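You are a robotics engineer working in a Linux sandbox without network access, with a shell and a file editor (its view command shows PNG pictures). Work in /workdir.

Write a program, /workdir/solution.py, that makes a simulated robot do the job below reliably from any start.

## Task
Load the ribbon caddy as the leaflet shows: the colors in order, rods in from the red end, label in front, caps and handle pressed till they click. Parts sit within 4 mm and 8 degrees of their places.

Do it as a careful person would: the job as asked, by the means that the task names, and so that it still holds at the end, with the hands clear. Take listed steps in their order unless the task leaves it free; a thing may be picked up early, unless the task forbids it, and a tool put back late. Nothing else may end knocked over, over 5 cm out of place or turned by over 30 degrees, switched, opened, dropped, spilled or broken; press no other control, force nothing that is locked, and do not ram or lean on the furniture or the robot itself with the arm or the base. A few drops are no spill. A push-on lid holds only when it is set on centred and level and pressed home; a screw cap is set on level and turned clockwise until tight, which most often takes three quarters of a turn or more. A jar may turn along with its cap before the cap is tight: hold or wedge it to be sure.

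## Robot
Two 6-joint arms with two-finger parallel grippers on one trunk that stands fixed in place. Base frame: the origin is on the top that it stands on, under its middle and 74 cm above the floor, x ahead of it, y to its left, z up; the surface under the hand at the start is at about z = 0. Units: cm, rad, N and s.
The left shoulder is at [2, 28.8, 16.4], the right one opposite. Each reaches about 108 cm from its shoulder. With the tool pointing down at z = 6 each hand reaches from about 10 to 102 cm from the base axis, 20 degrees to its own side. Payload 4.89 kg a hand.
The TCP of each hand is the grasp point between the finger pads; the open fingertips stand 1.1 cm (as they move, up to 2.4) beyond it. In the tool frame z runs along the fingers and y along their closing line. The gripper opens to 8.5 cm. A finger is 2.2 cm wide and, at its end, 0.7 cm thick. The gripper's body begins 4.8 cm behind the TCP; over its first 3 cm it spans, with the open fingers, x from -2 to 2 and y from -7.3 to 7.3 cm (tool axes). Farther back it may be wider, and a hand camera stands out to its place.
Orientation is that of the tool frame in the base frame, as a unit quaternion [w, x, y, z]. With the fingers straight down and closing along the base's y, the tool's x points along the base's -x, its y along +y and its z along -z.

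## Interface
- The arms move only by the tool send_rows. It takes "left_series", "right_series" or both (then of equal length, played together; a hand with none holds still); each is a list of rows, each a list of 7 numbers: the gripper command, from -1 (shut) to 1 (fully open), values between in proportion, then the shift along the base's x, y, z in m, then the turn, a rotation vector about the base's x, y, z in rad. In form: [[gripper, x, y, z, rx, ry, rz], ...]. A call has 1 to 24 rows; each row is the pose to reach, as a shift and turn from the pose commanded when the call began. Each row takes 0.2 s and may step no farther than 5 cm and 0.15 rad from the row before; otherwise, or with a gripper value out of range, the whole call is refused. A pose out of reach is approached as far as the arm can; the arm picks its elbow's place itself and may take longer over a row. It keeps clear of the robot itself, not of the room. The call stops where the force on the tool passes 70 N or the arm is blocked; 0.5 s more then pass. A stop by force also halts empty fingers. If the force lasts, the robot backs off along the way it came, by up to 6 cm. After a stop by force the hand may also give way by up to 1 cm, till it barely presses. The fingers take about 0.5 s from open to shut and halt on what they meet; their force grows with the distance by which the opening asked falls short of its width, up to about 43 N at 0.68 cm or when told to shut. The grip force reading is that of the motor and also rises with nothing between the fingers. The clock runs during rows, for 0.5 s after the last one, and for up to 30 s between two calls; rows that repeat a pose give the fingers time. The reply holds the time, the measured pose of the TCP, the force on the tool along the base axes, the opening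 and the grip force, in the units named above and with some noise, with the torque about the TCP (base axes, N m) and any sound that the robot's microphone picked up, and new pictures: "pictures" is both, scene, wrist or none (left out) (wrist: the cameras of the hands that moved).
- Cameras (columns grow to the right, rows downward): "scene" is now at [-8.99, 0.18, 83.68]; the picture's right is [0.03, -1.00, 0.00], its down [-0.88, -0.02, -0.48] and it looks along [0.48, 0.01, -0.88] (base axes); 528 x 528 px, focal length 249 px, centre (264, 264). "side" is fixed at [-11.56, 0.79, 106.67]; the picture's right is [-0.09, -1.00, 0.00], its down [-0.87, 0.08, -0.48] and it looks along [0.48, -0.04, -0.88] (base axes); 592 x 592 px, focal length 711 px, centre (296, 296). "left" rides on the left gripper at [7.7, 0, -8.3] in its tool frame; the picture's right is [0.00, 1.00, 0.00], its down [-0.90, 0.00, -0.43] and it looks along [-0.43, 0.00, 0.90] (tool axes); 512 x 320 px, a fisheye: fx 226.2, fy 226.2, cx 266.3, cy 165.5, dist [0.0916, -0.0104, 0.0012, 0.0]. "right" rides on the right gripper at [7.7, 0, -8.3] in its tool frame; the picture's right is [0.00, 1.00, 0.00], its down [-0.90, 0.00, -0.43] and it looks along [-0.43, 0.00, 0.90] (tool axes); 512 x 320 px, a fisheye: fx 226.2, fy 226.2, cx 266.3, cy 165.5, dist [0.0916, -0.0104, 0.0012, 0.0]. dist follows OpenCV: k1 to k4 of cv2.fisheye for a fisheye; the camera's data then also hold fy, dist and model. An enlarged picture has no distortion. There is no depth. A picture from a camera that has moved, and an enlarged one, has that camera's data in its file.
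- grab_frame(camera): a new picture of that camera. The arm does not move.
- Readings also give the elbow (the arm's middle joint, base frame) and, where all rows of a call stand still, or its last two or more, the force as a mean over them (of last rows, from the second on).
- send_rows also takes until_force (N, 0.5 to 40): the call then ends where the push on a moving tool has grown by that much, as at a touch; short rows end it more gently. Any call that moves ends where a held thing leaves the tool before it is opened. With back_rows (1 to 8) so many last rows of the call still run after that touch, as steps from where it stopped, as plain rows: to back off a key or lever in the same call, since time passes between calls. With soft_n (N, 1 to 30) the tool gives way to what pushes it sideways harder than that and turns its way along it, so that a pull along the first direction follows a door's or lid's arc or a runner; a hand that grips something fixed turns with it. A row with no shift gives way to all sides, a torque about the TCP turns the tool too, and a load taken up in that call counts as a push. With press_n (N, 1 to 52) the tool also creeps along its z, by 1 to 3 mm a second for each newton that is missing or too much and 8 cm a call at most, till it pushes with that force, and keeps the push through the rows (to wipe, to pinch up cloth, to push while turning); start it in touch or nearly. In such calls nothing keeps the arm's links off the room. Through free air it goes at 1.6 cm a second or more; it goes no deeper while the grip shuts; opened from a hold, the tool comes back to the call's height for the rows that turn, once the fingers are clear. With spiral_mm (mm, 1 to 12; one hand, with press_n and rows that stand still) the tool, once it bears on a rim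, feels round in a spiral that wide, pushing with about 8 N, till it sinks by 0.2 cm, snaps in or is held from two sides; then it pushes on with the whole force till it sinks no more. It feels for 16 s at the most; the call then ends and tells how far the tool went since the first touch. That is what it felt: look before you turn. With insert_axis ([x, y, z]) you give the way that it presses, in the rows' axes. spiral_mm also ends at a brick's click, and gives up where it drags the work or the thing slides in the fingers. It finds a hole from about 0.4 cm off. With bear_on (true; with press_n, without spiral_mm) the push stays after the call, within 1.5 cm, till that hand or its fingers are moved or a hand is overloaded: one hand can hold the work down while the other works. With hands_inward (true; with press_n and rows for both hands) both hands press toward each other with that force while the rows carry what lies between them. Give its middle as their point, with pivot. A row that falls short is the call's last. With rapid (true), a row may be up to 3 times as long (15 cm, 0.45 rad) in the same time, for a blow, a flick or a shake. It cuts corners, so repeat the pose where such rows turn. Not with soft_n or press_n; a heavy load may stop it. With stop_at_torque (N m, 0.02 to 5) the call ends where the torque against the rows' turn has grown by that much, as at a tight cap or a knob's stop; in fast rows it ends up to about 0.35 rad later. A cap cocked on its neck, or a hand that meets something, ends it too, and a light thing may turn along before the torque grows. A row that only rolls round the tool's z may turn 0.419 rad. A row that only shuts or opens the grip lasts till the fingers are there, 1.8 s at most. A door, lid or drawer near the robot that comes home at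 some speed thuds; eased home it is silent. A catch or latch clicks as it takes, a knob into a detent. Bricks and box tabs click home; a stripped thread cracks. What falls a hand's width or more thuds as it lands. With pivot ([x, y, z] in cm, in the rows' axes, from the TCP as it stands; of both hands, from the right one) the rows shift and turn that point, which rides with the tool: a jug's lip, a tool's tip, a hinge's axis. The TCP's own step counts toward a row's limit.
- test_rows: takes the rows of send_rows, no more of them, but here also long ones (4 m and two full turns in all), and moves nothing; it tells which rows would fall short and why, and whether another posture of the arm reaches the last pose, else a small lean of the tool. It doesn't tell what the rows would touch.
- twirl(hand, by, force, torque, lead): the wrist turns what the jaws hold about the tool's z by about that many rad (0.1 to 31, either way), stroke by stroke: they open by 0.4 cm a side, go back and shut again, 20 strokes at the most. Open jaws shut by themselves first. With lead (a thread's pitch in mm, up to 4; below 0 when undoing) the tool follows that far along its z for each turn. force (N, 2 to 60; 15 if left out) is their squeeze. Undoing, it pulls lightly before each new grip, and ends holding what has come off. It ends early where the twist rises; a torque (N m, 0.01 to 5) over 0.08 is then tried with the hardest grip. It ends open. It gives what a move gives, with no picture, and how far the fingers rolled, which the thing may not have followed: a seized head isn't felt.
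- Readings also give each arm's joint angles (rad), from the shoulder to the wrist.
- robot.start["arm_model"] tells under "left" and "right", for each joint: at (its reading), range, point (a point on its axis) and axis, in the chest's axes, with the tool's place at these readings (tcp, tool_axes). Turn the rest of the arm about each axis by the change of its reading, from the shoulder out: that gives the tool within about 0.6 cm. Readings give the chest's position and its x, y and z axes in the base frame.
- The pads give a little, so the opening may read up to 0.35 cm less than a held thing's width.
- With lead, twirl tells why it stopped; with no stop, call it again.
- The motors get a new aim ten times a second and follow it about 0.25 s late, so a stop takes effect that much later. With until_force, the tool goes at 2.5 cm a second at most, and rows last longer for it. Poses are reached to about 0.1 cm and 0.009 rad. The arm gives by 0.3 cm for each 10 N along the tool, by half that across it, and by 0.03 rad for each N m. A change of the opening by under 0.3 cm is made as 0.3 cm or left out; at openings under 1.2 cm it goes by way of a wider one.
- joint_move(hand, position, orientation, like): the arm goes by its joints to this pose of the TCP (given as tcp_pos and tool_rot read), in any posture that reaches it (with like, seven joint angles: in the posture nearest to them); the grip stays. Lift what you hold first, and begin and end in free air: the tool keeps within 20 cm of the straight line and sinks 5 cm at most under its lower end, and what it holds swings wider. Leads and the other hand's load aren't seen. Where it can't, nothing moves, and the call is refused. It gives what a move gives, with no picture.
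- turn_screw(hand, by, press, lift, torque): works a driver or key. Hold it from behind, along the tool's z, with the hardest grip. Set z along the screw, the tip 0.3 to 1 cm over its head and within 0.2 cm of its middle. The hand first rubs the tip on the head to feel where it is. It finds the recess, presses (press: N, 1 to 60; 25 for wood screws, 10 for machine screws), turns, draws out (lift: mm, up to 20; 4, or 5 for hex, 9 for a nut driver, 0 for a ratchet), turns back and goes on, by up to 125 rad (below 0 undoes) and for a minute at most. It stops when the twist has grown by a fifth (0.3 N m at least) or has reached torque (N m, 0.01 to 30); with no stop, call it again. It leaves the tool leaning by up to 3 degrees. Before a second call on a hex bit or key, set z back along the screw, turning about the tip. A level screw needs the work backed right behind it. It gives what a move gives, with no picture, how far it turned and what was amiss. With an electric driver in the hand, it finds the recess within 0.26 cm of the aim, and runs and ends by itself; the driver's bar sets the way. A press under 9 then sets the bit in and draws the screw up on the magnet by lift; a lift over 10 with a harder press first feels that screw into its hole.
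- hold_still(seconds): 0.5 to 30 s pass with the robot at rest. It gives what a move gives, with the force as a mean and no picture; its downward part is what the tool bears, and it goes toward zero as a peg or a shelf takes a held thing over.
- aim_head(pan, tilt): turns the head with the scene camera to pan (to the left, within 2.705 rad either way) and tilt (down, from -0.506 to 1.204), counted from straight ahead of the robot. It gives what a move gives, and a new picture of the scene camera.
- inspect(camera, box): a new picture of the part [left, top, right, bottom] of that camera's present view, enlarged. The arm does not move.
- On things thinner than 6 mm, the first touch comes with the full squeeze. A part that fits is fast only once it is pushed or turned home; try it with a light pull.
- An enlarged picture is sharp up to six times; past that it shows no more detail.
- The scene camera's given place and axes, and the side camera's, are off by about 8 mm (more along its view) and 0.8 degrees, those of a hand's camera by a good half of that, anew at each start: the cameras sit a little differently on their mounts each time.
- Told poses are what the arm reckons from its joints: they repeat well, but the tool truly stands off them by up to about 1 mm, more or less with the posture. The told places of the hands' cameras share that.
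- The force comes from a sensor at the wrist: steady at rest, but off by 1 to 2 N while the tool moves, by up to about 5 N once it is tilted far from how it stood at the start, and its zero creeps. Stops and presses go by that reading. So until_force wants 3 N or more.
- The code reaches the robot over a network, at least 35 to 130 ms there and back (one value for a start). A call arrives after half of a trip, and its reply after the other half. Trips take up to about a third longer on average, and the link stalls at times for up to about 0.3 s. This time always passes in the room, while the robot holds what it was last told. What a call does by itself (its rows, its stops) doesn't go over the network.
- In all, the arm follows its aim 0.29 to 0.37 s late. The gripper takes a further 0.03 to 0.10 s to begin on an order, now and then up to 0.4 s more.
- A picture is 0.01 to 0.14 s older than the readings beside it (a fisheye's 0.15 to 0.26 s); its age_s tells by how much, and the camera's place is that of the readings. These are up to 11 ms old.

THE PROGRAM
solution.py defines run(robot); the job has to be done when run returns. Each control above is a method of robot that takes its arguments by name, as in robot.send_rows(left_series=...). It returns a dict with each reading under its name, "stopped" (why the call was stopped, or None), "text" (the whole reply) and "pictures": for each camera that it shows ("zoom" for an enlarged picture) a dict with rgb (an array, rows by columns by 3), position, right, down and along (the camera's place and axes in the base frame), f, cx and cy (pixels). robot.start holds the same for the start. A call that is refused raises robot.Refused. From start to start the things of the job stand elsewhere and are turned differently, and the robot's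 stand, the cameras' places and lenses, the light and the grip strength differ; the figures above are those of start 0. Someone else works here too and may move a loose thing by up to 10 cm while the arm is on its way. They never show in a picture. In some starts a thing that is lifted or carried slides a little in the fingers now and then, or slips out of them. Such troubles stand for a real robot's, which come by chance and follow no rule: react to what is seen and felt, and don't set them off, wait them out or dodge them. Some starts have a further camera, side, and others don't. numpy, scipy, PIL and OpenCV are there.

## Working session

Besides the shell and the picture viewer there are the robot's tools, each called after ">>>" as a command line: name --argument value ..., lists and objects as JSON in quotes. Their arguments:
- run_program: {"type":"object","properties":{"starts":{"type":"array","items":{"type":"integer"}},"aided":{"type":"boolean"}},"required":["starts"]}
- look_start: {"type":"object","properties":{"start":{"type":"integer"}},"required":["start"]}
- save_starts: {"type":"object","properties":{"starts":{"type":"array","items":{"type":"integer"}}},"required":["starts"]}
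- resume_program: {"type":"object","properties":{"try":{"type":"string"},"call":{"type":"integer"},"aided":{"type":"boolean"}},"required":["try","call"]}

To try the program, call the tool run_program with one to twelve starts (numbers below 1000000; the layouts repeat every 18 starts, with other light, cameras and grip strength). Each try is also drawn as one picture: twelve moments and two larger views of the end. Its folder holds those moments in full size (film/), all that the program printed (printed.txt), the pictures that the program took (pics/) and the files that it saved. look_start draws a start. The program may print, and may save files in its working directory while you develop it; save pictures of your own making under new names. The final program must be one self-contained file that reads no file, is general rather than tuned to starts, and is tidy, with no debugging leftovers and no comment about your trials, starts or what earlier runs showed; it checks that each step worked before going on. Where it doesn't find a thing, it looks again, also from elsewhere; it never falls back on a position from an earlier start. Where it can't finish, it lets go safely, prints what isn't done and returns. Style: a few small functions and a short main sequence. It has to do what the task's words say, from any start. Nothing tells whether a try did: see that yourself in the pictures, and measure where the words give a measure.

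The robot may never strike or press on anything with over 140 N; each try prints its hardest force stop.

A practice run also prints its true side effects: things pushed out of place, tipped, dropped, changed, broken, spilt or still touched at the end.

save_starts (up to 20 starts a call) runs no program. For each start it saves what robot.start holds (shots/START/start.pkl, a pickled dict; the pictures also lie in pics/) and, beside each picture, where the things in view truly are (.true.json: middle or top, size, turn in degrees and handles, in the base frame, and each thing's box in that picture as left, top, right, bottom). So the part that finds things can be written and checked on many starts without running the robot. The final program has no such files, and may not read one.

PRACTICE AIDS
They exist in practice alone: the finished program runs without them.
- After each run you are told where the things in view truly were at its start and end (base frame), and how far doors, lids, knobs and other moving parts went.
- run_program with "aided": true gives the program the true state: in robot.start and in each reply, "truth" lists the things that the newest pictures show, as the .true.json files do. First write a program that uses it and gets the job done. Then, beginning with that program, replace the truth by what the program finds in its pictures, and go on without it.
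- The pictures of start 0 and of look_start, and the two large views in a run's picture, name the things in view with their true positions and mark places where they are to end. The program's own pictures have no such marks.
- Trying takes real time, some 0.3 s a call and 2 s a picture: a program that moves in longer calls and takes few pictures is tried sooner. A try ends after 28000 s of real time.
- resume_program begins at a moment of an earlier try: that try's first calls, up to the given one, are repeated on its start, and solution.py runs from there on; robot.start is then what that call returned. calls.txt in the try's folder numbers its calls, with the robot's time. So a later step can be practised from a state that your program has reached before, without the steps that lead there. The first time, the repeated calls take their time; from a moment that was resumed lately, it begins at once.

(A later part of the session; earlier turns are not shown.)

View /workdir/tmp/a.png

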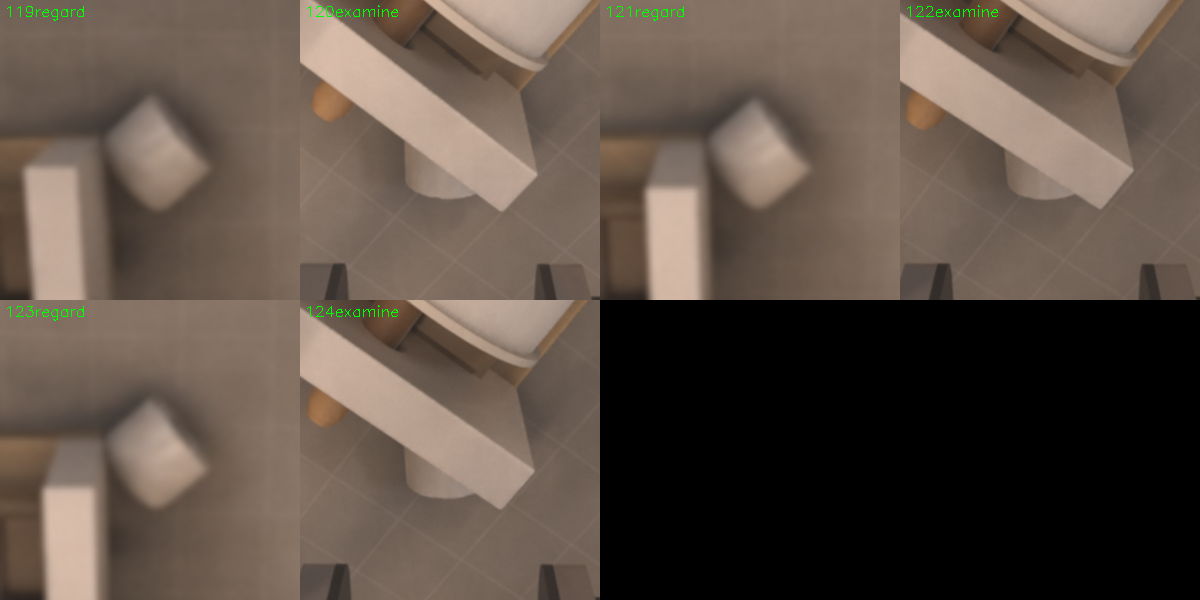

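```bash
cd /workdir; ls src dev tmp | head -80; wc -l src/*.py; cat src/g_taking.py
```

```text
dev:
base0.py
cap1.py
dry.py
fake.py
fitcaddy.py
fitlib.py
full.py
gather.py
hooks.py
kin.py
lab1.py
lab2.py
lab_drop.py
load.py
ortho.py
par.py
peek.py
reels.py
rod1.py
top1.py
top2.py
viz.py

src:
a_geometry.py
b_parts.py
c_vision.py
d_hand.py
e_parts.py
f_bench.py
g_taking.py
h_reels.py
i_rods.py
j_caps.py
k_top.py
z_main.py

tmp:
a.png
b.png
ba.py
cal0.pkl
cmp.py
d1.py
d1.txt
d2.py
d2.txt
d3.py
d4.py
d5.py
d6.py
d7.py
d8.py
d9.py
e1.py
e2.py
e3.py
e4.py
e5.py
e6.py
ev_all.py
ev_h.py
ev_lab.pkl
ev_lab.py
ev_load.pkl
ev_load.py
ev_r.py
ev_reels.py
ev_seat.py
f.pkl
g.py
hist.py
m.png
m2.png
mk_reels.py
mon.txt
mont.py
o1.txt
o2.txt
  199 src/a_geometry.py
   96 src/b_parts.py
  161 src/c_vision.py
  211 src/d_hand.py
  134 src/e_parts.py
  192 src/f_bench.py
  228 src/g_taking.py
   56 src/h_reels.py
  111 src/i_rods.py
   89 src/j_caps.py
   99 src/k_top.py
   87 src/z_main.py
 1663 total
# ---------------------------------------------------------------- finding and taking parts

# A makeshift grip serves only to lay a part down in a better way.
Grip = namedtuple("Grip", "pose width opening makeshift", defaults=(False,))
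STANDOFF = 7

# Places around the caddy that cover the mat, and those that cover the table beyond it.
NEAR_TILES = [(9, 18), (9, 35), (-11, 35), (-11, 18), (9, -18), (9, -35), (-11, -35), (-11, -18), (-12, 0), (10, 0)]
FAR_TILES = [(24, 32), (24, -32), (9, 50), (-8, 50), (9, -50), (-8, -50), (-26, 18), (-26, -18)]


def nearer_hand(bench, point):
    return bench.left if apply(inv(bench.caddy), point)[1] > 3 else bench.right


def note(bench, seen):
    """Enters one view's sightings: each is a known part seen again, a missing one or one that was moved."""
    loose = [part for part in bench.parts if not part.seated and not bench.holder(part)]
    for name, pose in seen:
        alike = [part for part in loose if part.name == name]
        if alike:
            part = min(alike, key=lambda part: 2 if part.pose is None else apart(part.pose, pose))
            part.pose, part.place = pose, apply(pose, part.kind.shape.middle)
            loose.remove(part)


def survey(bench, point, kinds):
    """Looks down at the table around a point and notes the parts of these kinds. Long ones take two views."""
    hand = nearer_hand(bench, point)
    views = [bench.regard(hand, point, 32, 34, bench.scenery())]
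    if kinds[0].long:
        bench.travel(hand, *(shift([x, y, 0]) @ hand.pose for x in (10, -10) for y in (-4, 4)), margin=2)
        views.append(hand.look(point, 34, bench.scenery()))
    for kind in kinds:
        note(bench, sightings(views, kind, point, 12, kind.matches))


def search(bench, part):
    """Looks for a part until it is found, beginning where it is likeliest."""
    part.pose, tiles = None, [apply(bench.caddy, [x, y, 2]) for x, y in NEAR_TILES + FAR_TILES]
    if part.place is not None:
        tiles = [np.array([*part.place[:2], 2]), *sorted(tiles, key=lambda tile: norm(tile - part.place))]
    for tile in tiles:
        with contextlib.suppress(NoWay):
            survey(bench, tile, [part.kind])
        if part.pose is not None:
            return
    raise Trouble(f"the {part.name} is nowhere to be seen")


def examine(bench, hand, part):
    """Takes a close look at a part; tells whether it still lies where it was last seen."""
    middle = apply(part.pose, part.kind.shape.middle)
    view = hand.look(middle, part.kind.span, bench.scenery())
    if part.kind.long:  # It is measured from farther off, where both its ends show.
        seen = [(part.kind.identify(view, part.pose), part.pose)]
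    else:
        seen = sightings([view], part.kind, middle, 1.7, 1)
    part.pose, part.place = next((pose for name, pose in seen if name == part.name), None), middle
    return part.pose is not None


def approach(bench, hands, part, grips):
    """Brings one of these hands before a part, open, for the best of the grips that is free and in reach."""
    choices = []
    for hand in hands:
        for grip in grips(hand, part.pose):
            before, hand.width = grip.pose @ shift(-STANDOFF * Z), grip.opening
            room = min(bench.gaps(hand, steps([before, grip.pose], 2), part))
            failed = any(norm(grip.pose - pose) < 0.6 for pose in part.failed_grips)
            drawbacks = failed, room < 0.1, hand is not hands[0], grip.makeshift, room < 0.4, room < 0.8
            choices += [(drawbacks, hand, grip, before)] if room > -0.3 else []
    for _, hand, grip, before in sorted(choices, key=lambda choice: choice[0]):
        hand.width = grip.opening
        route = bench.route(hand, before, grip.pose, raised(grip.pose, 12), placed(grip.pose, hand.hub))
        if route:
            hand.move(*route)
            return hand, grip
    part.pose = None
    raise NoWay(f"there is no free way to grip the {part.name}")


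def take(bench, part, grips, preferred=None):
    """Finds a part, grips it in one of the given ways and lifts it; gives the hand that holds it."""
    if bench.holder(part):
        return bench.holder(part)
    for _ in range(3):
        if part.pose is None or part.kind.long:
            search(bench, part)
        first = preferred or nearer_hand(bench, part.pose[:3, 3])
        taker, _ = approach(bench, [first, bench.other(first)], part, grips)
        if examine(bench, taker, part):
            break
    else:
        raise Trouble(f"the {part.name} is not clear from close by")
    _, grip = approach(bench, [taker], part, grips)
    probe = fingertip(grip.width) - fingertip(grip.opening) + 0.1
    try:
        short = taker.push(grip.pose @ shift(probe * Z), 5)
        if short > 0.6:
            raise Trouble(f"the {taker.name} hand met something on its way to the {part.name}")
        taker.back_off(probe + np.clip(short, 0, 0.15))
        taker.grasp(part, part.pose, grip.width)
    except Trouble:
        part.pose = None
        part.failed_grips.append(grip.pose)
        taker.back_off(STANDOFF)
        raise
    taker.lift(5)
    return taker


def set_down(bench, hand, elsewhere=False):
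    """Puts what a hand holds back where it lay, or elsewhere on the mat, in the attitude in which it lay."""
    middle = apply(hand.picked_at @ hand.grip, hand.load.kind.shape.middle)
    spots = [apply(bench.caddy, [x, y * hand.side, 0]) for y in (24, 19, 28) for x in (9, 4, -2, -8)]
    poses = [shift((spot - middle) * (1, 1, 0)) @ hand.picked_at for spot in [middle, *spots][elsewhere:]]
    starts = (shift(3 * Z) @ pose for pose in poses if bench.room(hand, pose) > 1.2 * elsewhere)
    hand.push(shift(-4 * Z) @ bench.travel(hand, *starts, onward=-3 * Z))
    hand.release(min(hand.held_width + 1.2, FULL_OPENING))
    hand.lift(6)


def lay_down(bench, hand, *attitudes):
    """Puts what a hand holds on a free spot of the mat, with the tool in the first of these attitudes that fits."""
    for axes in attitudes:
        hand.picked_at = shift((MAT_TOP + 1) * Z) @ axes @ shift(-hand.grip[:3, 3])
        with contextlib.suppress(NoWay):
            set_down(bench, hand, elsewhere=True)
            break
    else:
        raise NoWay(f"there is no room to lay the {hand.load.name} down")
    bench.park(hand)


@contextlib.contextmanager
def or_put_back(bench, hand):
    """Where the enclosed steps go wrong, sets down what the hand holds, so that it is gripped anew."""
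    try:
        yield
    except Trouble:
        if hand.fingers(0) > hand.held_width / 2:
            set_down(bench, hand)
        raise


def pass_on(bench, giver, grip):
    """Lets the other hand take a held part with this grip; gives that hand."""
    taker = bench.other(giver)
    taker.width = grip.opening
    bench.travel(taker, grip.pose @ shift(-5 * Z), onward=5 * grip.pose[:3, 2])
    try:
        if taker.push(grip.pose, 6) > 0.4:
            raise Trouble(f"the {taker.name} hand met something on its way to the {giver.load.name}")
        taker.grasp(giver.load, giver.pose @ giver.grip, grip.width)
    except Trouble:
        taker.back_off(5)
        raise
    giver.load = None
    giver.fingers(giver.held_width + 1.8)
    giver.back_off(8)
    return taker


def check_load(hand, roll=0.03):
    """Looks at what a hand holds and corrects where it sits between the fingers."""
    shape, guess = hand.load.kind.bare, hand.pose @ hand.grip
    view = hand.look(guess[:3, 3], hand.load.kind.span * 0.7)
    plane = pointing(view.pose[:3, 3] - guess[:3, 3], hand.pose[:3, 0], guess[:3, 3])
    pivot = placed(hand.pose, guess[:3, 3])
    poses = [shift(depth * plane[:3, 2]) @ pivot @ turn(Y, degrees) @ inv(pivot) @ guess
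             for depth in (-0.8, -0.4, 0, 0.4, 0.8) for degrees in range(-24, 25, 6)]
    starts = [guess, next(scan(shape, view, poses, 1.5, 0.05, plane)).pose]
    slid = best(fit(shape, [view], start, [0.4, 0.1, 0.4, roll, 0.1, 0.03], axes=hand.pose) for start in starts)
    stayed = best(fit(shape, [view], shift(nudge * hand.pose[:3, 1]) @ guess, [0.1, 0.1, 0.1, roll, 0.02, 0.02],
                      (4, 3, 2), hand.pose) for nudge in (0, -0.1, 0.1))
    seen = slid if slid.quality > stayed.quality + 0.1 else stayed
    if seen.quality < 0.3:
        raise Trouble(f"the {hand.load.name} is not clear in the {hand.name} hand")
    hand.grip = inv(hand.pose) @ seen.pose


def around(pitch, rings):
    """Offsets in a plane that cover it evenly, the smallest first."""
    marks = range(-rings, rings + 1)
    spots = [pitch * np.array([a + b / 2, b * 0.866, 0]) for a in marks for b in marks if abs(a + b) <= rings]
    return sorted(spots, key=lambda spot: (round(norm(spot), 2), math.atan2(spot[1], spot[0])))


def feel_in(hand, goals, way, slack, force, retreat):
    """Pushes toward each goal in turn, until the hand gets within slack of one. Way is in the tool's axes."""
    for goal in goals:
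        left = way @ (inv(hand.pose) @ goal)[:3, 3]
        hand.move(hand.pose @ shift(-retreat * way), goal @ shift(-(left + retreat) * way))
        if hand.push(goal @ shift(slack * way), force) < 2 * slack:
            return
    raise Trouble(f"the {hand.load.name} does not go in")


def press(bench, ways, limit):
    """Presses with each hand of ways along its way, up to a click or this force, and eases off again."""
    def step(distance):
        series = [hand.series([shift(distance * way) @ hand.pose] * 2) for hand, way in ways.items()]
        bench.call("send_rows", **dict(pair for one in series for pair in one.items()))
        return np.mean([-way @ hand.reading("wrist_force") for hand, way in ways.items()])

    clicks, rest = bench.clicks, step(0)
    for _ in range(18):
        force = step(0.12) - rest
        if bench.clicks > clicks or force > limit:
            break
    step(-0.025 * force)


def check_seat(hand, part, shape, seat, confirm=None):
    """Looks whether a part that was let go sits in its place. One that doesn't counts as lost."""
    for _ in range(3):
        view = hand.look(seat[:3, 3], part.kind.span, moved(CADDY.solids, hand.caddy))
        for nudge in around(0.2, 2):
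            pose, quality = fit(shape, [view], shift(nudge) @ seat, [0.15, 0.15, 0.15, 0.04, 0.04, 0.001], (4, 3, 2))
            if apart(pose, seat) < 0.8 and (confirm(view, pose) if confirm else quality > 0.45):
                part.pose, part.seated = seat, True
                return
        hand.back_off(3)
    part.pose, part.place = None, seat[:3, 3]
    raise Trouble(f"the {part.name} is not seen in its place")
```

```bash
cd /workdir; cat src/c_vision.py src/d_hand.py
```

```text
# ---------------------------------------------------------------- seeing

Fit = namedtuple("Fit", "pose quality")


class View:
    """An undistorted picture, the pose of its camera and the solids known to stand in the way."""

    def __init__(self, rgb, pose, focal, centre, blockers=(), white=1):
        self.rgb, self.pose, self.focal, self.centre, self.white = rgb, pose, focal, np.array(centre), white
        self.blockers = [solid for solid in blockers if clearance([solid], pose[:3, 3]) > 2]
        self.size = np.array(rgb.shape[1::-1])
        self.smooth = cv2.GaussianBlur(np.sqrt(rgb.astype(np.float32) * 255), (0, 0), 0.9)

    def project(self, local):
        """The pixels of points that are given in the camera's frame."""
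        return local[..., :2] / np.maximum(local[..., 2:], 0.1) * self.focal + self.centre

    def pixels(self, points):
        return self.project(apply(inv(self.pose), points))

    def ground(self, pixels, height):
        """Where the rays through these pixels meet a level plane."""
        rays = np.insert((pixels - self.centre) / self.focal, 2, 1, axis=-1) @ self.pose[:3, :3].T
        return self.pose[:3, 3] + rays * (height - self.pose[2, 3]) / rays[..., 2:]

    def shows(self, points, margin=3):
        pixels = self.pixels(points)
        inside = ((pixels > margin) & (pixels < self.size - margin)).all(1)
        return inside & ~hidden(self.blockers, points, self.pose[:3, 3])

    def colour(self, points):
        """The median colour at these points as a share of white; not a number where too few of them show."""
        pixels = np.round(self.pixels(points[self.shows(points)])).astype(int)
        if len(pixels) < 0.25 * len(points):
            return np.full(3, np.nan)
        return (np.median(self.rgb[pixels[:, 1], pixels[:, 0]], axis=0) + 4.0) / self.white

    def facing(self, plane, half, scale):
        """The picture as a camera would take it that faces this plane squarely, in pixels of scale cm."""
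        eye = apply(inv(plane), self.pose[:3, 3])
        count = int(2 * half / scale)
        pose = plane @ frame(np.diag([1, -1, -1]), eye)
        centre = count / 2 + np.array([eye[0], -eye[1]]) / scale
        steps = (np.arange(count) - count / 2) * scale
        grid = apply(plane, np.stack([*np.meshgrid(steps, -steps), np.zeros((count, count))], -1))
        source = self.pixels(grid).astype(np.float32)
        shrink = self.focal * scale / norm(eye)
        rgb = cv2.GaussianBlur(self.rgb, (0, 0), 0.4 * shrink) if shrink > 1.2 else self.rgb
        rgb = cv2.remap(rgb, source[..., 0], source[..., 1], cv2.INTER_LINEAR, borderMode=cv2.BORDER_REPLICATE)
        view = View(rgb, pose, eye[2] / scale, centre)
        view.valid = ((source > 0) & (source < self.size - 1)).all(-1)
        return view

    def trace(self, shape, relative):
        """The visible outline of a shape at this pose in the camera's frame: points, pixels and normals."""
        points, tangents = shape.outline(inv(relative)[:3, 3])
        pixels = self.project(apply(relative, points))
        heading = self.project(apply(relative, points + 0.01 * tangents)) - pixels
        keep = ((pixels > 3) & (pixels < self.size - 3)).all(1)
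        keep &= norm(heading, axis=1) > 0.001 * self.focal / norm(relative[:3, 3])
        keep &= ~hidden(self.blockers, apply(self.pose @ relative, points), self.pose[:3, 3])
        return points[keep], pixels[keep], unit(heading[keep])[:, ::-1] * (1, -1)

    def edges_near(self, pixels, normals, reach):
        """How far along each normal the likeliest edge lies, and whether there is one."""
        offsets = np.arange(-reach - 1, reach + 1.01, 0.5)
        profile = 0
        for aside in (-2, 0, 2):
            spots = (pixels + aside * normals[:, ::-1] * (1, -1))[:, None] + normals[:, None] * offsets[:, None]
            spots = spots.astype(np.float32)
            profile += cv2.remap(self.smooth, spots[..., 0], spots[..., 1], cv2.INTER_LINEAR,
                                 borderMode=cv2.BORDER_REPLICATE) / 3
        slope = norm(profile[:, 2:] - profile[:, :-2], axis=2)
        before, here, after, offsets = slope[:, :-2], slope[:, 1:-1], slope[:, 2:], offsets[2:-2]
        peaks = np.where((here > before) & (here >= after) & (here > 2.5), here, 0)
        choice = np.arange(len(pixels)), (np.minimum(peaks, 25) * np.exp(-(offsets / reach) ** 2)).argmax(1)
        bend = np.minimum(before - 2 * here + after, -1e-6)
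        return offsets[choice[1]] + np.clip(0.25 * ((before - after) / bend)[choice], -0.5, 0.5), peaks[choice] > 0

    def edge_field(self):
        """Each pixel's edge direction as a doubled angle, of a length that saturates with the contrast."""
        dx, dy = (cv2.Sobel(self.smooth, cv2.CV_32F, *order, scale=1 / 8) for order in ((1, 0), (0, 1)))
        field = np.stack([(dx * dx - dy * dy).sum(2), (2 * dx * dy).sum(2)], -1)
        return field / ((dx * dx + dy * dy).sum(2, keepdims=True) + 12) * self.valid[..., None]


def scan(shape, view, poses, radius, scale, plane):
    """The matches for a shape that lies like one of these poses, shifted in a plane by up to radius; the best first."""
    flat = view.facing(plane, radius + 1.2 * norm(shape.points, axis=1).max(), scale)
    field = flat.edge_field()
    reach = int(radius / scale)
    scores = np.full((len(poses), 2 * reach + 1, 2 * reach + 1), -1, np.float32)
    for score, pose in zip(scores, poses):
        _, pixels, normals = flat.trace(shape, inv(flat.pose) @ pose)
        if len(pixels) < 12:
            continue
        spots = np.round(pixels).astype(int)
        low, size = spots.min(0), np.ptp(spots, axis=0) + 1
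        stencil = np.zeros((size[1], size[0], 2), np.float32)
        doubled = np.column_stack([normals[:, 0] ** 2 - normals[:, 1] ** 2, 2 * normals.prod(1)])
        np.add.at(stencil, tuple((spots - low).T[::-1]), doubled / (len(spots) + 20))
        padded = np.pad(field, ((reach, reach), (reach, reach), (0, 0)))
        window = padded[low[1]:low[1] + size[1] + 2 * reach, low[0]:low[0] + size[0] + 2 * reach]
        score[:] = cv2.matchTemplate(window, stencil, cv2.TM_CCORR)
    peaks = scores.max(0)
    for _ in range(50):
        row, column = np.unravel_index(peaks.argmax(), peaks.shape)
        offset = plane[:3, :3] @ [(column - reach) * scale, (reach - row) * scale, 0]
        yield Fit(shift(offset) @ poses[scores[:, row, column].argmax()], float(peaks[row, column]))
        cv2.circle(peaks, (int(column), int(row)), int(1.5 / scale), -1, -1)


def refine(shape, views, relative, spread, reaches):
    """Adjusts the numbers x until the shape, at relative(x, view) from each camera, lies on the pictures' edges.

    Gives x and the share of the outline that found an edge.
    """
    x, spread = np.zeros(len(spread)), np.array(spread, float)
    for reach in reaches:
        matches, wanted = [], 20
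        for view in views:
            points, pixels, normals = view.trace(shape, relative(x * spread, view))
            if len(points):
                offsets, found = view.edges_near(pixels, normals, reach)
                matches.append((view, points[found], (pixels + offsets[:, None] * normals)[found], normals[found]))
                wanted += len(points)

        def misses(x):
            return np.concatenate([[]] + [
                ((view.project(apply(relative(x * spread, view), points)) - targets) * normals).sum(1)
                for view, points, targets, normals in matches])

        def cost(x):
            miss = misses(x) / (0.35 * reach)
            return np.r_[0.7 * np.sign(miss) * np.sqrt(np.log1p(miss ** 2)), x]

        x = least_squares(cost, x, max_nfev=12).x
    return x * spread, np.exp(-(misses(x) / 1.2) ** 2).sum() / wanted


def fit(shape, views, guess, spread, reaches=(6, 4, 3, 2), axes=None):
    """The pose near guess that suits the pictures. Spread tells how free it is along and about the axes."""
    pivot = placed(guess if axes is None else axes, guess[:3, 3])
    rest = inv(pivot) @ guess
    to_camera = {view: inv(view.pose) @ pivot for view in views}
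    x, quality = refine(shape, views, lambda x, view: to_camera[view] @ twist(x) @ rest, spread, reaches)
    return Fit(pivot @ twist(x) @ rest, quality)


def best(fits):
    return max(fits, key=lambda one: one.quality)


def locate(shape, view, guess, radius, depth=0.001):
    """Finds a round shape that is seen roughly end on, within radius of the guess's axis."""
    plane = pointing(guess[:3, 2] * apply(inv(guess), view.pose[:3, 3])[2], guess[:3, 0], guess[:3, 3])
    rough = next(scan(shape, view, [guess], radius, 0.04, plane)).pose
    return fit(shape, [view], rough, [0.2, 0.2, depth, 0.001, 0.001, 0.001], (4, 3, 2))


# ---------------------------------------------------------------- the robot

DOWN = frame(np.diag([-1, 1, -1]))
FULL_OPENING, WRIST = 8.52, 24.2
JOINT_RADII = np.array([8.5, 8.5, 7, 7])


def attitude(yaw, lean):
    """The tool's axes, turned from straight down by yaw and leaning toward the camera's side."""
    return turn(Z, yaw) @ DOWN @ turn(Y, -lean)


def camera_pose(picture):
    return pointing(picture["along"], picture["right"], picture["position"])


def between(start, end, share):
    """A pose on the way from start to end; the turn never winds the wrist the long way round."""
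    first, last = rotvec(start @ DOWN), rotvec(end @ DOWN)
    origin = start[:3, 3] + share * (end[:3, 3] - start[:3, 3])
    return placed(twist([0, 0, 0, *(first + share * (last - first))]) @ DOWN, origin)


def steps(route, stride, swing=0.14):
    """The poses along a route, at most stride cm and swing rad apart."""
    poses = []
    for start, end in itertools.pairwise(route):
        turning = norm(rotvec(end @ DOWN) - rotvec(start @ DOWN))
        count = max(1, math.ceil(max(apart(start, end) / stride, turning / swing)))
        poses += [between(start, end, (index + 1) / count) for index in range(count)]
    return poses


class Arm:
    """An arm's chain of joints."""

    def __init__(self, model, chest):
        self.at, self.limits = np.array(model["at"]), np.transpose(model["range"])
        self.points, self.axes = apply(chest, model["point"]), np.array(model["axis"]) @ chest[:3, :3].T
        self.tool = chest @ frame(np.transpose(model["tool_axes"]), model["tcp"])
        wrist = apply(self.tool, -WRIST * Z)
        self.offset = self.axes[1] @ (wrist - self.points[0])
        self.link = unit(np.cross(self.axes[1], self.tool[:3, 2])) @ (wrist - self.points[5])

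    def stance(self, angles):
        """The tool's pose and the joints' points and axes at these angles."""
        pose, points, axes = SAME, [], []
        for point, axis, change in zip(self.points, self.axes, angles - self.at):
            points.append(apply(pose, point))
            axes.append(pose[:3, :3] @ axis)
            pose = pose @ twist([*point, *(axis * change)]) @ shift(-point)
        return pose @ self.tool, np.array(points), np.array(axes)

    def cramped(self, pose):
        """Whether this pose of the tool puts the wrist too close to the shoulder."""
        wrist = apply(pose, -WRIST * Z) - self.points[0]
        if norm(wrist[:2]) < 18:
            return True
        bearing = math.atan2(wrist[1], wrist[0]) + math.acos(self.offset / norm(wrist[:2]))
        hinge = np.array([math.cos(bearing), math.sin(bearing), 0])
        return norm(np.cross(wrist - self.link * unit(np.cross(hinge, pose[:3, 2])), hinge)) < 15.4

    def sweep(self, angles, poses):
        """Where the elbow and the wrist pass as the tool follows these poses; None if it can't."""
        if any(self.cramped(pose) for pose in poses[2:]):
            return None
        passed = []
        for pose in poses:
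            for _ in range(6):
                tool, points, axes = self.stance(angles)
                miss = np.r_[(pose - tool)[:3, 3] / 30, rotvec(pose @ inv(tool))]
                if norm(miss) < 0.01:
                    break
                rates = np.hstack([np.cross(axes, tool[:3, 3] - points) / 30, axes]).T
                angles = np.clip(angles + np.linalg.lstsq(rates, miss, rcond=0.02)[0], *(0.98 * self.limits))
            else:
                return None
            passed.append([points[3] + axes[3] * (axes[3] @ (points[1] - points[3])), *points[3:6]])
        return np.array(passed)


class Camera:
    """One of the robot's cameras, with the correction that its told pose needs and the colour that it gives white."""

    def __init__(self, bench, name):
        self.bench, self.name, self.correction, self.white = bench, name, SAME, 1
        self.first = bench.robot.start["pictures"][name]

    def told_pose(self):
        return camera_pose(self.first)

    def look(self, point, span, blockers=()):
        """An enlarged view that takes in span cm around a point."""
        local, lens = apply(inv(self.told_pose() @ self.correction), point), self.first
        off_axis, aside = math.radians(angle(local, Z)), unit(local[:2] + 1e-9)
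        radius = off_axis * (1 + lens["dist"][0] * off_axis ** 2) if "dist" in lens else math.tan(off_axis)
        size = np.array(lens["rgb"].shape[1::-1])
        half = int(np.clip(lens["f"] * math.atan(span / 2 / norm(local)), size[0] / 12, size[1] / 2))
        x, y = np.clip([lens["cx"], lens["cy"]] + lens["f"] * radius * aside, half, size - half).astype(int).tolist()
        reply = self.bench.call("inspect", camera=self.name, box=[x - half, y - half, x + half, y + half])
        picture = reply["pictures"]["zoom"]
        blockers = [solid for hand in self.bench.hands for solid in hand.solids()] + list(blockers)
        return View(picture["rgb"], camera_pose(picture) @ self.correction, picture["f"],
                    (picture["cx"] - 0.5, picture["cy"] - 0.5), blockers, self.white)


class Hand(Camera):
    """An arm with its gripper and camera.

    Side is 1 for the left one and -1 for the right one. The hub is a place where the hand can turn freely.
    """

    def __init__(self, bench, name, side):
        super().__init__(bench, name)
        self.side, self.hub, self.width, self.caddy = side, np.array([40, 17 * side, 14]), FULL_OPENING, None
        self.load, self.grip, self.held_width, self.picked_at = None, SAME, 0, None
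        chest = frame(np.transpose(bench.readings["chest axes"]), bench.readings["chest position"])
        self.arm = Arm(bench.readings["arm_model"][name], chest)
        self.mount = inv(self.pose) @ camera_pose(self.first)

    def reading(self, name):
        return self.bench.readings[f"{self.name}_{name}"]

    @property
    def pose(self):
        return frame(Rotation.from_quat(np.roll(self.reading("tool_rot"), -1)).as_matrix(), self.reading("tcp_pos"))

    def told_pose(self):
        return self.pose @ self.mount

    def solids(self):
        return moved(gripper(self.reading("opening")), self.pose)

    def bulk(self, width):
        """Points all over the hand and what it holds, in the tool's frame."""
        return skin(gripper(width) + (moved(self.load.kind.bare.solids, self.grip) if self.load else []))

    def series(self, poses):
        here, turned, rows = self.pose, np.zeros(3), []
        for pose in poses:
            short = rotvec(pose @ inv(here))
            turned = short if norm(short - turned) < np.pi else short - 2 * np.pi * unit(short)
            rows.append([2 * self.width / FULL_OPENING - 1, *((pose - here)[:3, 3] / 100).tolist(), *turned.tolist()])
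        return {f"{self.name}_series": rows}

    def reaches(self, route, solids):
        """Whether the arm can follow a route and keep its joints off these solids and the robot."""
        joints = self.arm.sweep(np.array(self.reading("joint angles")), [self.pose, *steps([self.pose, *route], 4)])
        if joints is None:
            return False
        gaps = clearance(solids, joints)
        if (gaps < np.minimum(JOINT_RADII, gaps[0] - 0.3)).any():
            return False
        rows = self.series(steps([self.pose, *route], 25, 0.7))
        return "fall short" not in self.bench.call("test_rows", **rows)["text"]

    def move(self, *route, stride=3.5, **options):
        """Follows the route, resting briefly at each corner. With until_force it tells whether it ended at a touch."""
        poses = steps([self.pose, *np.repeat(route, 2, axis=0)], stride)
        for index in range(0, len(poses), 21):
            batch = poses[index:index + 21]
            stopped = self.bench.call("send_rows", **self.series(batch), **options)["stopped"]
            if stopped and "as much as was asked" in stopped:
                return True
            if stopped or apart(self.pose, batch[-1]) > 1:
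                raise Trouble(f"the {self.name} hand was stopped: {stopped or 'it fell short'}")
        return False

    def fingers(self, width):
        self.width = width
        self.bench.call("send_rows", **self.series([self.pose]))
        return self.reading("opening")

    def back_off(self, distance):
        self.move(self.pose @ shift(-distance * Z))

    def lift(self, distance):
        self.move(shift(distance * Z) @ self.pose)

    def push(self, goal, force=4):
        """Moves toward a goal until it meets this force; gives the distance that is left."""
        way = unit((goal - self.pose)[:3, 3])
        self.move(goal, stride=0.5, until_force=force)
        return (goal - self.pose)[:3, 3] @ way

    def wiggle_down(self, force, spiral):
        """Feels for an opening in a spiral this many mm wide, and pushes down into it with this force."""
        self.bench.call("send_rows", **self.series([self.pose] * 3), press_n=force, spiral_mm=spiral,
                        insert_axis=[0, 0, -1])

    def grasp(self, part, pose, width):
        """Shuts on a part that is this wide and lies at this pose."""
        before = self.width
        if not width - 0.45 < self.fingers(0) < width + 0.4:
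            self.fingers(before)
            raise Trouble(f"the {self.name} hand missed the {part.name}")
        self.load, self.grip, self.held_width, part.pose = part, inv(self.pose) @ pose, width, None
        self.grip[1, 3], self.picked_at = 0, self.pose

    def release(self, opening):
        part, self.load = self.load, None
        part.pose = self.pose @ self.grip
        part.place = apply(part.pose, part.kind.shape.middle)
        self.fingers(opening)

    def viewpoint(self, point, axes, distance):
        """The tool's pose with these axes from which the camera sees a point clear of the fingers."""
        sight = self.mount[:3, 3] + distance * unit(Z - 0.23 * X)
        return placed(axes, point - axes[:3, :3] @ sight)
```

```bash
cd /workdir; cat src/e_parts.py src/f_bench.py
```

```text
# ---------------------------------------------------------------- telling the parts apart

# Rests are the families of poses in which a kind is sought, in a plane at the height top. From each of a family's
# best matches, its variants are fitted as freely as spread allows. Bare is the shape of a part in the hand.
Kind = namedtuple("Kind", "shape bare identify variants rests top span spread matches long", defaults=(6, False))

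# Each ribbon's colour as a share of the white of its reel's hub.
RIBBONS = {"black": (0.38, 0.39, 0.43), "yellow": (1.0, 0.92, 0.44), "green": (0.49, 0.75, 0.55),
           "blue": (0.47, 0.69, 1.0), "purple": (0.65, 0.52, 0.88), "brown": (0.62, 0.5, 0.45),
           "orange": (1.02, 0.67, 0.46), "red": (0.89, 0.4, 0.49), "pink": (1.05, 0.78, 0.92),
           "white": (1.05, 1.07, 1.12)}


def is_pale(colour):
    return colour[2] / colour[0] > 0.8


def is_wood(colour):
    return (colour[..., 1] > 0.66 * colour[..., 0]) & (colour[..., 2] < 0.8 * colour[..., 0])


def name_reel(view, pose):
    face = math.copysign(0.9, apply(inv(pose), view.pose[:3, 3])[2])
    band, hub, bore = (view.colour(apply(pose, ring(radius, face))) for radius in (1.75, 1.03, 0.4))
    misses = {colour: norm(np.log(band / hub / shares)) for colour, shares in RIBBONS.items()}
    colour = min(misses, key=misses.get)
    return misses[colour] < 0.25 and is_pale(hub) and bore[2] < 0.8 * hub[2] and f"{colour} reel"


def shows_hole(view, face):
    core, rim = (view.colour(apply(face, ring(radius, 0))) for radius in (0.2, 0.7))
    return core[2] < 0.8 * rim[2] or fit(HOLE, [view], face, [0.1, 0.1, 0.001, 0.001, 0.001, 0.001]).quality > 0.5


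def name_cap(view, pose):
    level, facing = placed(SAME, pose[:3, 3]), unit(apply(inv(pose), view.pose[:3, 3]))[2]
    top, ground = view.colour(apply(level, ring(0.6, 0.7))), view.colour(apply(level, ring(2, -0.5)))
    right_height = is_wood(ground) if pose[2, 3] < MAT_TOP + 0.5 else is_pale(ground)
    right_way = abs(facing) < 0.3 or shows_hole(view, pose @ shift(np.sign(facing) * 0.8 * Z)) == (facing < 0)
    return is_pale(top) and top[2] > 1.25 * ground[2] and right_height and right_way and "cap"


def name_rod(view, pose):
    head, shaft = view.colour(apply(pose, ring(0.3, 0))), view.colour(apply(pose, np.linspace(2 * Z, 20 * Z)))
    return head[1] < 0.64 * head[0] and is_wood(shaft) and "rod"


def name_handle(view, pose):
    top = pointing(pose[:3, 1], np.cross(Z, pose[:3, 1]), pose[:3, 3] + 0.55 * Z)
    strips = [np.linspace([x, 0, 0], [x, 0, end]) for x in (-0.42, 0.42) for end in (-8, 8)]
    return pose[2, 3] > 0.48 and all(is_wood(view.colour(apply(top, strip))) for strip in strips) and "handle"


def name_label(view, pose):
    def across(y, z):
        return view.colour(apply(pose, np.linspace([-0.5, y, z], [0.5, y, z])))

    ends = [across(3.15 * side, -0.8) / across(4.6 * side, -2) for side in (-1, 1)]
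    woody = [end[0] > 1.1 and end[2] < 0.91 * end[0] for end in ends if np.isfinite(end[0])]
    return is_pale(view.colour(apply(pose, CARD_TOP))) and any(woody) and all(woody) and "label"


def shows_card(view, pose):
    top = view.colour(apply(pose, CARD_TOP))
    return is_pale(top) and top[2] > 0.7


def spun(pose, period, pitch):
    return [turn(Z, degrees) @ pose for degrees in np.arange(0, period, pitch)]


def lying(*poses):
    """These poses, given for the bare table, there and on the mat."""
    return [shift(height * Z) @ pose for pose in poses for height in (MAT_TOP, 0)]


def nudged(pose, _eye):
    return [pose @ shift(nudge * X) for nudge in (0, -0.5, 0.5)]


def flipped(pose, _eye):
    return [pose, pose @ turn(X, 180)]


def propped(pose, eye):
    """Poses that look much alike from the eye, with the far end lifted more and more."""
    return [pointing(pose[:3, 2], eye - pose[:3, 3], pose[:3, 3]) @ turn(Y, degrees) for degrees in range(0, 36, 7)]


REELS = Kind(REEL, REEL, name_reel, nudged, [lying(shift(0.9 * Z)) + spun(shift(1.5 * Z) @ turn(X, 14), 360, 45)],
             top=2.5, span=14, spread=[0.5, 0.5, 0.4, 0.15, 0.15, 0.001])
CAPS = Kind(CAP, CAP, name_cap, flipped,
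            [[rest] for rest in lying(shift(0.8 * Z))] + [spun(rest, 180, 15) for rest in lying(shift(Z) @ ALONG_ROW)],
            top=2.2, span=10, spread=[0.5, 0.5, 0.05, 0.01, 0.01, 0.1], matches=4)
RODS = Kind(ROD, ROD, name_rod, propped,
            [spun(rest @ ALONG_ROW @ shift(-10 * Z), 360, 3)
             for rest in (shift(2.4 * Z), *lying(shift(0.72 * Z) @ turn(X, -1.6)))],
            top=2.4, span=30, spread=[0.5, 0.5, 0.5, 0.06, 0.06, 0.03], matches=3, long=True)
HANDLES = Kind(HANDLE, HANDLE, name_handle, nudged,
               [spun(rest, 180, 3) for rest in lying(shift(0.7 * Z), shift(0.8 * Z) @ turn(Y, 90))],
               top=2.2, span=28, spread=[0.3, 0.5, 0.3, 0.01, 0.003, 0.02], matches=2, long=True)
LABELS = Kind(STANDING_LABEL, LABEL_CORNERS, name_label, nudged, [spun(shift(2.8 * Z), 180, 6)],
              top=3.5, span=14, spread=[0.5, 0.5, 0.1, 0.01, 0.02, 0.05])


class Part:
    """A part of the kit. Its pose is None while it is held or lost; place is where to look for it first."""

    def __init__(self, name, kind):
        self.name, self.kind, self.pose, self.place, self.seated = name, kind, None, None, False
        self.tries, self.failed_grips, self.upside_down = 0, [], False


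def sightings(views, kind, centre, radius, matches):
    """The names and poses of the parts of a kind that lie within radius of a point, the clearest first."""
    view, eye, origin = views[0], views[0].pose[:3, 3], shift([*centre[:2], 0])
    scale = np.clip(1.5 * norm(eye - centre) / view.focal, 0.04, 0.1)
    roughs = []
    for rests in kind.rests:
        found = scan(kind.shape, view, [origin @ rest for rest in rests], radius, scale, origin @ shift(kind.top * Z))
        shown = (pose for pose, quality in found
                 if quality > 0.35 and view.shows(apply(pose, [0 * Z, kind.shape.middle])).any())
        roughs += itertools.islice(shown, matches)
    fits = [fit(kind.shape, views, start, kind.spread, axes=SAME)
            for rough in roughs for start in kind.variants(rough, eye)]
    seen = []
    for pose, quality in sorted(fits, key=lambda one: -one.quality):
        ray = eye + np.linspace(0.7, 1.3)[:, None] * (apply(pose, kind.shape.middle) - eye)
        if quality > 0.45 and all(gap(moved(kind.shape.solids, other), ray) > 0.6 for _, other in seen):
            name = kind.identify(view, pose)
            seen += [(name, pose)] if name else []
    return seen


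# ---------------------------------------------------------------- the workplace

class Bench:
    """The robot and what it knows of the things before it."""

    def __init__(self, robot):
        self.robot, self.readings = robot, dict(robot.start)
        self.left, self.right = self.hands = Hand(self, "left", 1), Hand(self, "right", -1)
        self.head = Camera(self, "scene")
        self.caddy, self.fixtures, self.clicks = None, [], 0
        self.reels = [Part(f"{colour} reel", REELS) for colour in BACK_ROW + FRONT_ROW]
        self.rods, self.caps = [Part("rod", RODS) for _ in range(2)], [Part("cap", CAPS) for _ in range(2)]
        self.handle, self.label = Part("handle", HANDLES), Part("label", LABELS)
        self.parts = [*self.reels, *self.rods, *self.caps, self.handle, self.label]

    def call(self, control, **arguments):
        try:
            reply = getattr(self.robot, control)(**arguments)
        except self.robot.Refused as refusal:
            raise Trouble(f"{control} was refused: {refusal}") from refusal
        self.readings.update(reply)
        self.clicks += "snap" in (reply.get("heard") or "")
        return reply

    def other(self, hand):
        return self.left if hand is self.right else self.right

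    def holder(self, part):
        return next((hand for hand in self.hands if hand.load is part), None)

    def scenery(self):
        """The solids of the caddy, of what sits in it and of the things behind it."""
        seated = [solid for part in self.parts if part.seated for solid in moved(part.kind.shape.solids, part.pose)]
        return moved(CADDY.solids + self.fixtures, self.caddy) + seated

    def obstacles(self, hand, ignore=None):
        solids = [MAST, *self.other(hand).solids(), *self.scenery()]
        for part in self.parts:
            if part.pose is not None and not part.seated and part is not ignore:
                solids += moved(part.kind.shape.solids, part.pose)
        return solids

    def gaps(self, hand, poses, ignore=None):
        """The gap between the hand and the things around it at each of these poses."""
        bulk, solids = hand.bulk(max(hand.width, hand.reading("opening"))), self.obstacles(hand, ignore)
        floor = np.where(bulk[:, 2] < -4, MAT_TOP, -1)
        return (min(gap(solids, points), (points[:, 2] - floor).min()) for points in (apply(p, bulk) for p in poses))

    def room(self, hand, pose):
        return min(self.gaps(hand, [pose]))

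    def route(self, hand, goal, *onward):
        """The lowest way through free air to a goal from which the onward poses are in reach, or None.

        Near its ends a way may be as tight as they are; elsewhere it keeps 2 cm off everything.
        """
        here = hand.pose
        if any(hand.arm.cramped(pose) for pose in steps([goal, goal, *onward], 4)):
            return None
        ends = [(end[:2, 3], self.room(hand, end) - 0.1) for end in (here, goal)]
        for turns in ([], [here, goal], [here, DOWN, goal]):
            stops = [here, *(placed(axes, hand.hub) for axes in turns), goal]
            for height in (7, 12, 17, 23, 30):
                route = [raised(stop, height) for stop in stops] + [goal]
                poses = steps([here, *route], 2)
                needs = (min(2, *(room + 0.2 * norm(pose[:2, 3] - spot) for spot, room in ends)) for pose in poses)
                if (all(room > need for room, need in zip(self.gaps(hand, poses), needs))
                        and hand.reaches([*route, *onward], self.obstacles(hand))):
                    return route
        return None

    def travel(self, hand, *goals, margin=0.1, onward=0 * Z):
        """Takes the hand to the first of these goals that is free and from which it can shift onward."""
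        for goal in goals:
            route = self.room(hand, goal) > margin and self.route(hand, goal, shift(onward) @ goal)
            if route:
                hand.move(*route)
                return goal
        raise NoWay(f"the {hand.name} hand finds no free way")

    def park(self, hand):
        self.travel(hand, *(self.caddy @ placed(DOWN, [x, y * hand.side, 24]) for x, y in ((8, 35), (12, 30))))

    def regard(self, hand, point, distance, span, blockers):
        """Moves a hand's camera over a point and takes a view of it."""
        poses = [hand.viewpoint(point, attitude(-yaw * hand.side, lean), distance)
                 for yaw in (0, 45, -45, 90, -90) for lean in (0, -20, 20)]
        self.travel(hand, *poses, margin=2)
        return hand.look(point, span, blockers)


def upright(pose):
    return pointing(Z, pose[:3, 0], [*pose[:2, 3], 0])


def sight_caddy(view, guess, radius):
    """The caddy's pose as one view shows it."""
    turns = range(-30, 31, 3) if radius > 10 else (-2, 0, 2)
    poses = [guess @ shift(z * Z) @ turn(Z, degrees) for degrees in turns for z in (-1.2, -0.6, 0, 0.6, 1.2)]
    rough = next(scan(CADDY, view, poses, radius, 0.2, guess @ shift(5 * Z))).pose
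    return best(fit(CADDY, [view], rough @ shift(nudge), [1, 1, 1, 0.02, 0.02, 0.02], (10, 6, 4, 3, 2))
                for nudge in (0 * X, 0.6 * X, -0.6 * X, 0.7 * Z, -0.7 * Z))


def find_caddy(bench):
    """Finds the caddy roughly with the head's camera, and the leaflet and the wall behind it."""
    for middle, span in (([33, 0, 3], 70), ([33, 20, 3], 70), ([33, -20, 3], 70)):
        seen = sight_caddy(bench.head.look(middle, span), shift([*middle[:2], 0]), 25)
        if seen.quality > 0.5:
            break
    else:
        raise Trouble("the caddy is not in sight")
    guess = seen.pose @ shift(14.7 * X) @ turn(Y, 30)
    view = bench.head.look(apply(guess, 12 * Z), 75)
    rough = next(scan(LEAFLET, view, [guess], 15, 0.25, guess @ shift(15 * Z) @ turn(Y, -90))).pose
    leaflet = fit(LEAFLET, [view], rough, [1, 1, 0.5, 0.01, 0.02, 0.03], (10, 6, 4, 3)).pose
    bench.caddy = upright(seen.pose)
    bench.fixtures = WALLS + moved(LEAFLET.solids, inv(seen.pose) @ leaflet)


def solve_mount(views, caddy):
    """The correction to a camera's pose and the caddy's pose that suit these views of it."""
    traces = []
    for view in views:
        seen = sight_caddy(view, caddy, 6)
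        if seen.quality > 0.62:
            caddy = upright(seen.pose)
            traces.append((view, *view.trace(CADDY, inv(view.pose) @ seen.pose)[:2]))
    spread = np.array([0.5, 0.5, 0.5, 0.01, 0.01, 0.01, 3, 3, 0.05, 0.001, 0.001, 0.1])

    def relative(x, view):
        return inv(view.pose @ twist(x[:6])) @ caddy @ twist(x[6:])

    def cost(x):
        misses = [view.project(apply(relative(x * spread, view), points)) - pixels for view, points, pixels in traces]
        return np.concatenate([x, *(0.15 * miss.ravel() for miss in misses)])

    rough = least_squares(cost, np.zeros(12)).x * spread
    fine, quality = refine(CADDY, views, lambda x, view: relative(rough + x, view), 0.3 * spread, (4, 3, 2))
    return twist((rough + fine)[:6]), Fit(caddy @ twist((rough + fine)[6:]), quality)


def calibrate(bench, hand):
    """Views the caddy from several sides; finds the hand camera's correction and white, and the caddy's pose."""
    middle, views = apply(bench.caddy, 4 * Z), []
    for distance in (30, 27, 33):
        for yaw, lean, aside in ((0, -10, 10), (0, -10, -10), (0, 10, 0), (90, 25, 0), (-90, 0, 0)):
            with contextlib.suppress(NoWay):
                axes = attitude(-yaw * hand.side, lean)
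                bench.travel(hand, hand.viewpoint(middle + aside * hand.side * Y, axes, distance))
                views.append(hand.look(middle, 30))
        correction, seen = solve_mount(views, bench.caddy)
        if seen.quality > 0.55:
            hand.correction, hand.caddy, bench.caddy = correction, seen.pose, seen.pose
            wall = apply(seen.pose @ shift([0, WALL_OUT - 0.5, WALL_TOP]), np.linspace(-6.5 * X, 6.5 * X))
            hand.white = np.nanmedian([view.colour(apply(view.pose @ inv(view.pose @ correction), wall))
                                       for view in views], axis=0)
            return
    raise Trouble(f"the {hand.name} camera does not see the caddy well")


def refit_caddy(view, guess):
    """The caddy's pose near a guess, given that it can only slide and turn on the mat."""
    return fit(CADDY, [view], guess, [0.5, 0.5, 0.001, 0.0001, 0.0001, 0.03], (10, 6, 4, 3, 2))


def caddy_moved(hand):
    seen = refit_caddy(hand.look(apply(hand.caddy, 4 * Z), 30), hand.caddy)
    return seen.quality < 0.3 or apart(seen.pose, hand.caddy) > 0.25


def relocate(bench, hand):
    """Finds the caddy again, since it slides when it is pushed."""
    for radius in (4, 12, 20):
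        view = bench.regard(hand, apply(bench.caddy, 4 * Z), 26 + radius / 2, 26 + radius, [])
        seen = refit_caddy(view, hand.caddy)
        if seen.quality < 0.6:
            rough = upright(inv(hand.caddy) @ sight_caddy(view, hand.caddy, radius).pose)
            seen = best([seen, refit_caddy(view, hand.caddy @ rough)])
        if seen.quality > 0.5:
            break
    else:
        raise Trouble("the caddy is not clear")
    motion = seen.pose @ inv(hand.caddy)
    bench.fixtures = moved(bench.fixtures, inv(motion @ bench.caddy) @ bench.caddy)
    for owner in (bench, *bench.hands):
        owner.caddy = motion @ owner.caddy
    for part in bench.parts:
        if part.seated:
            part.pose = motion @ part.pose
```

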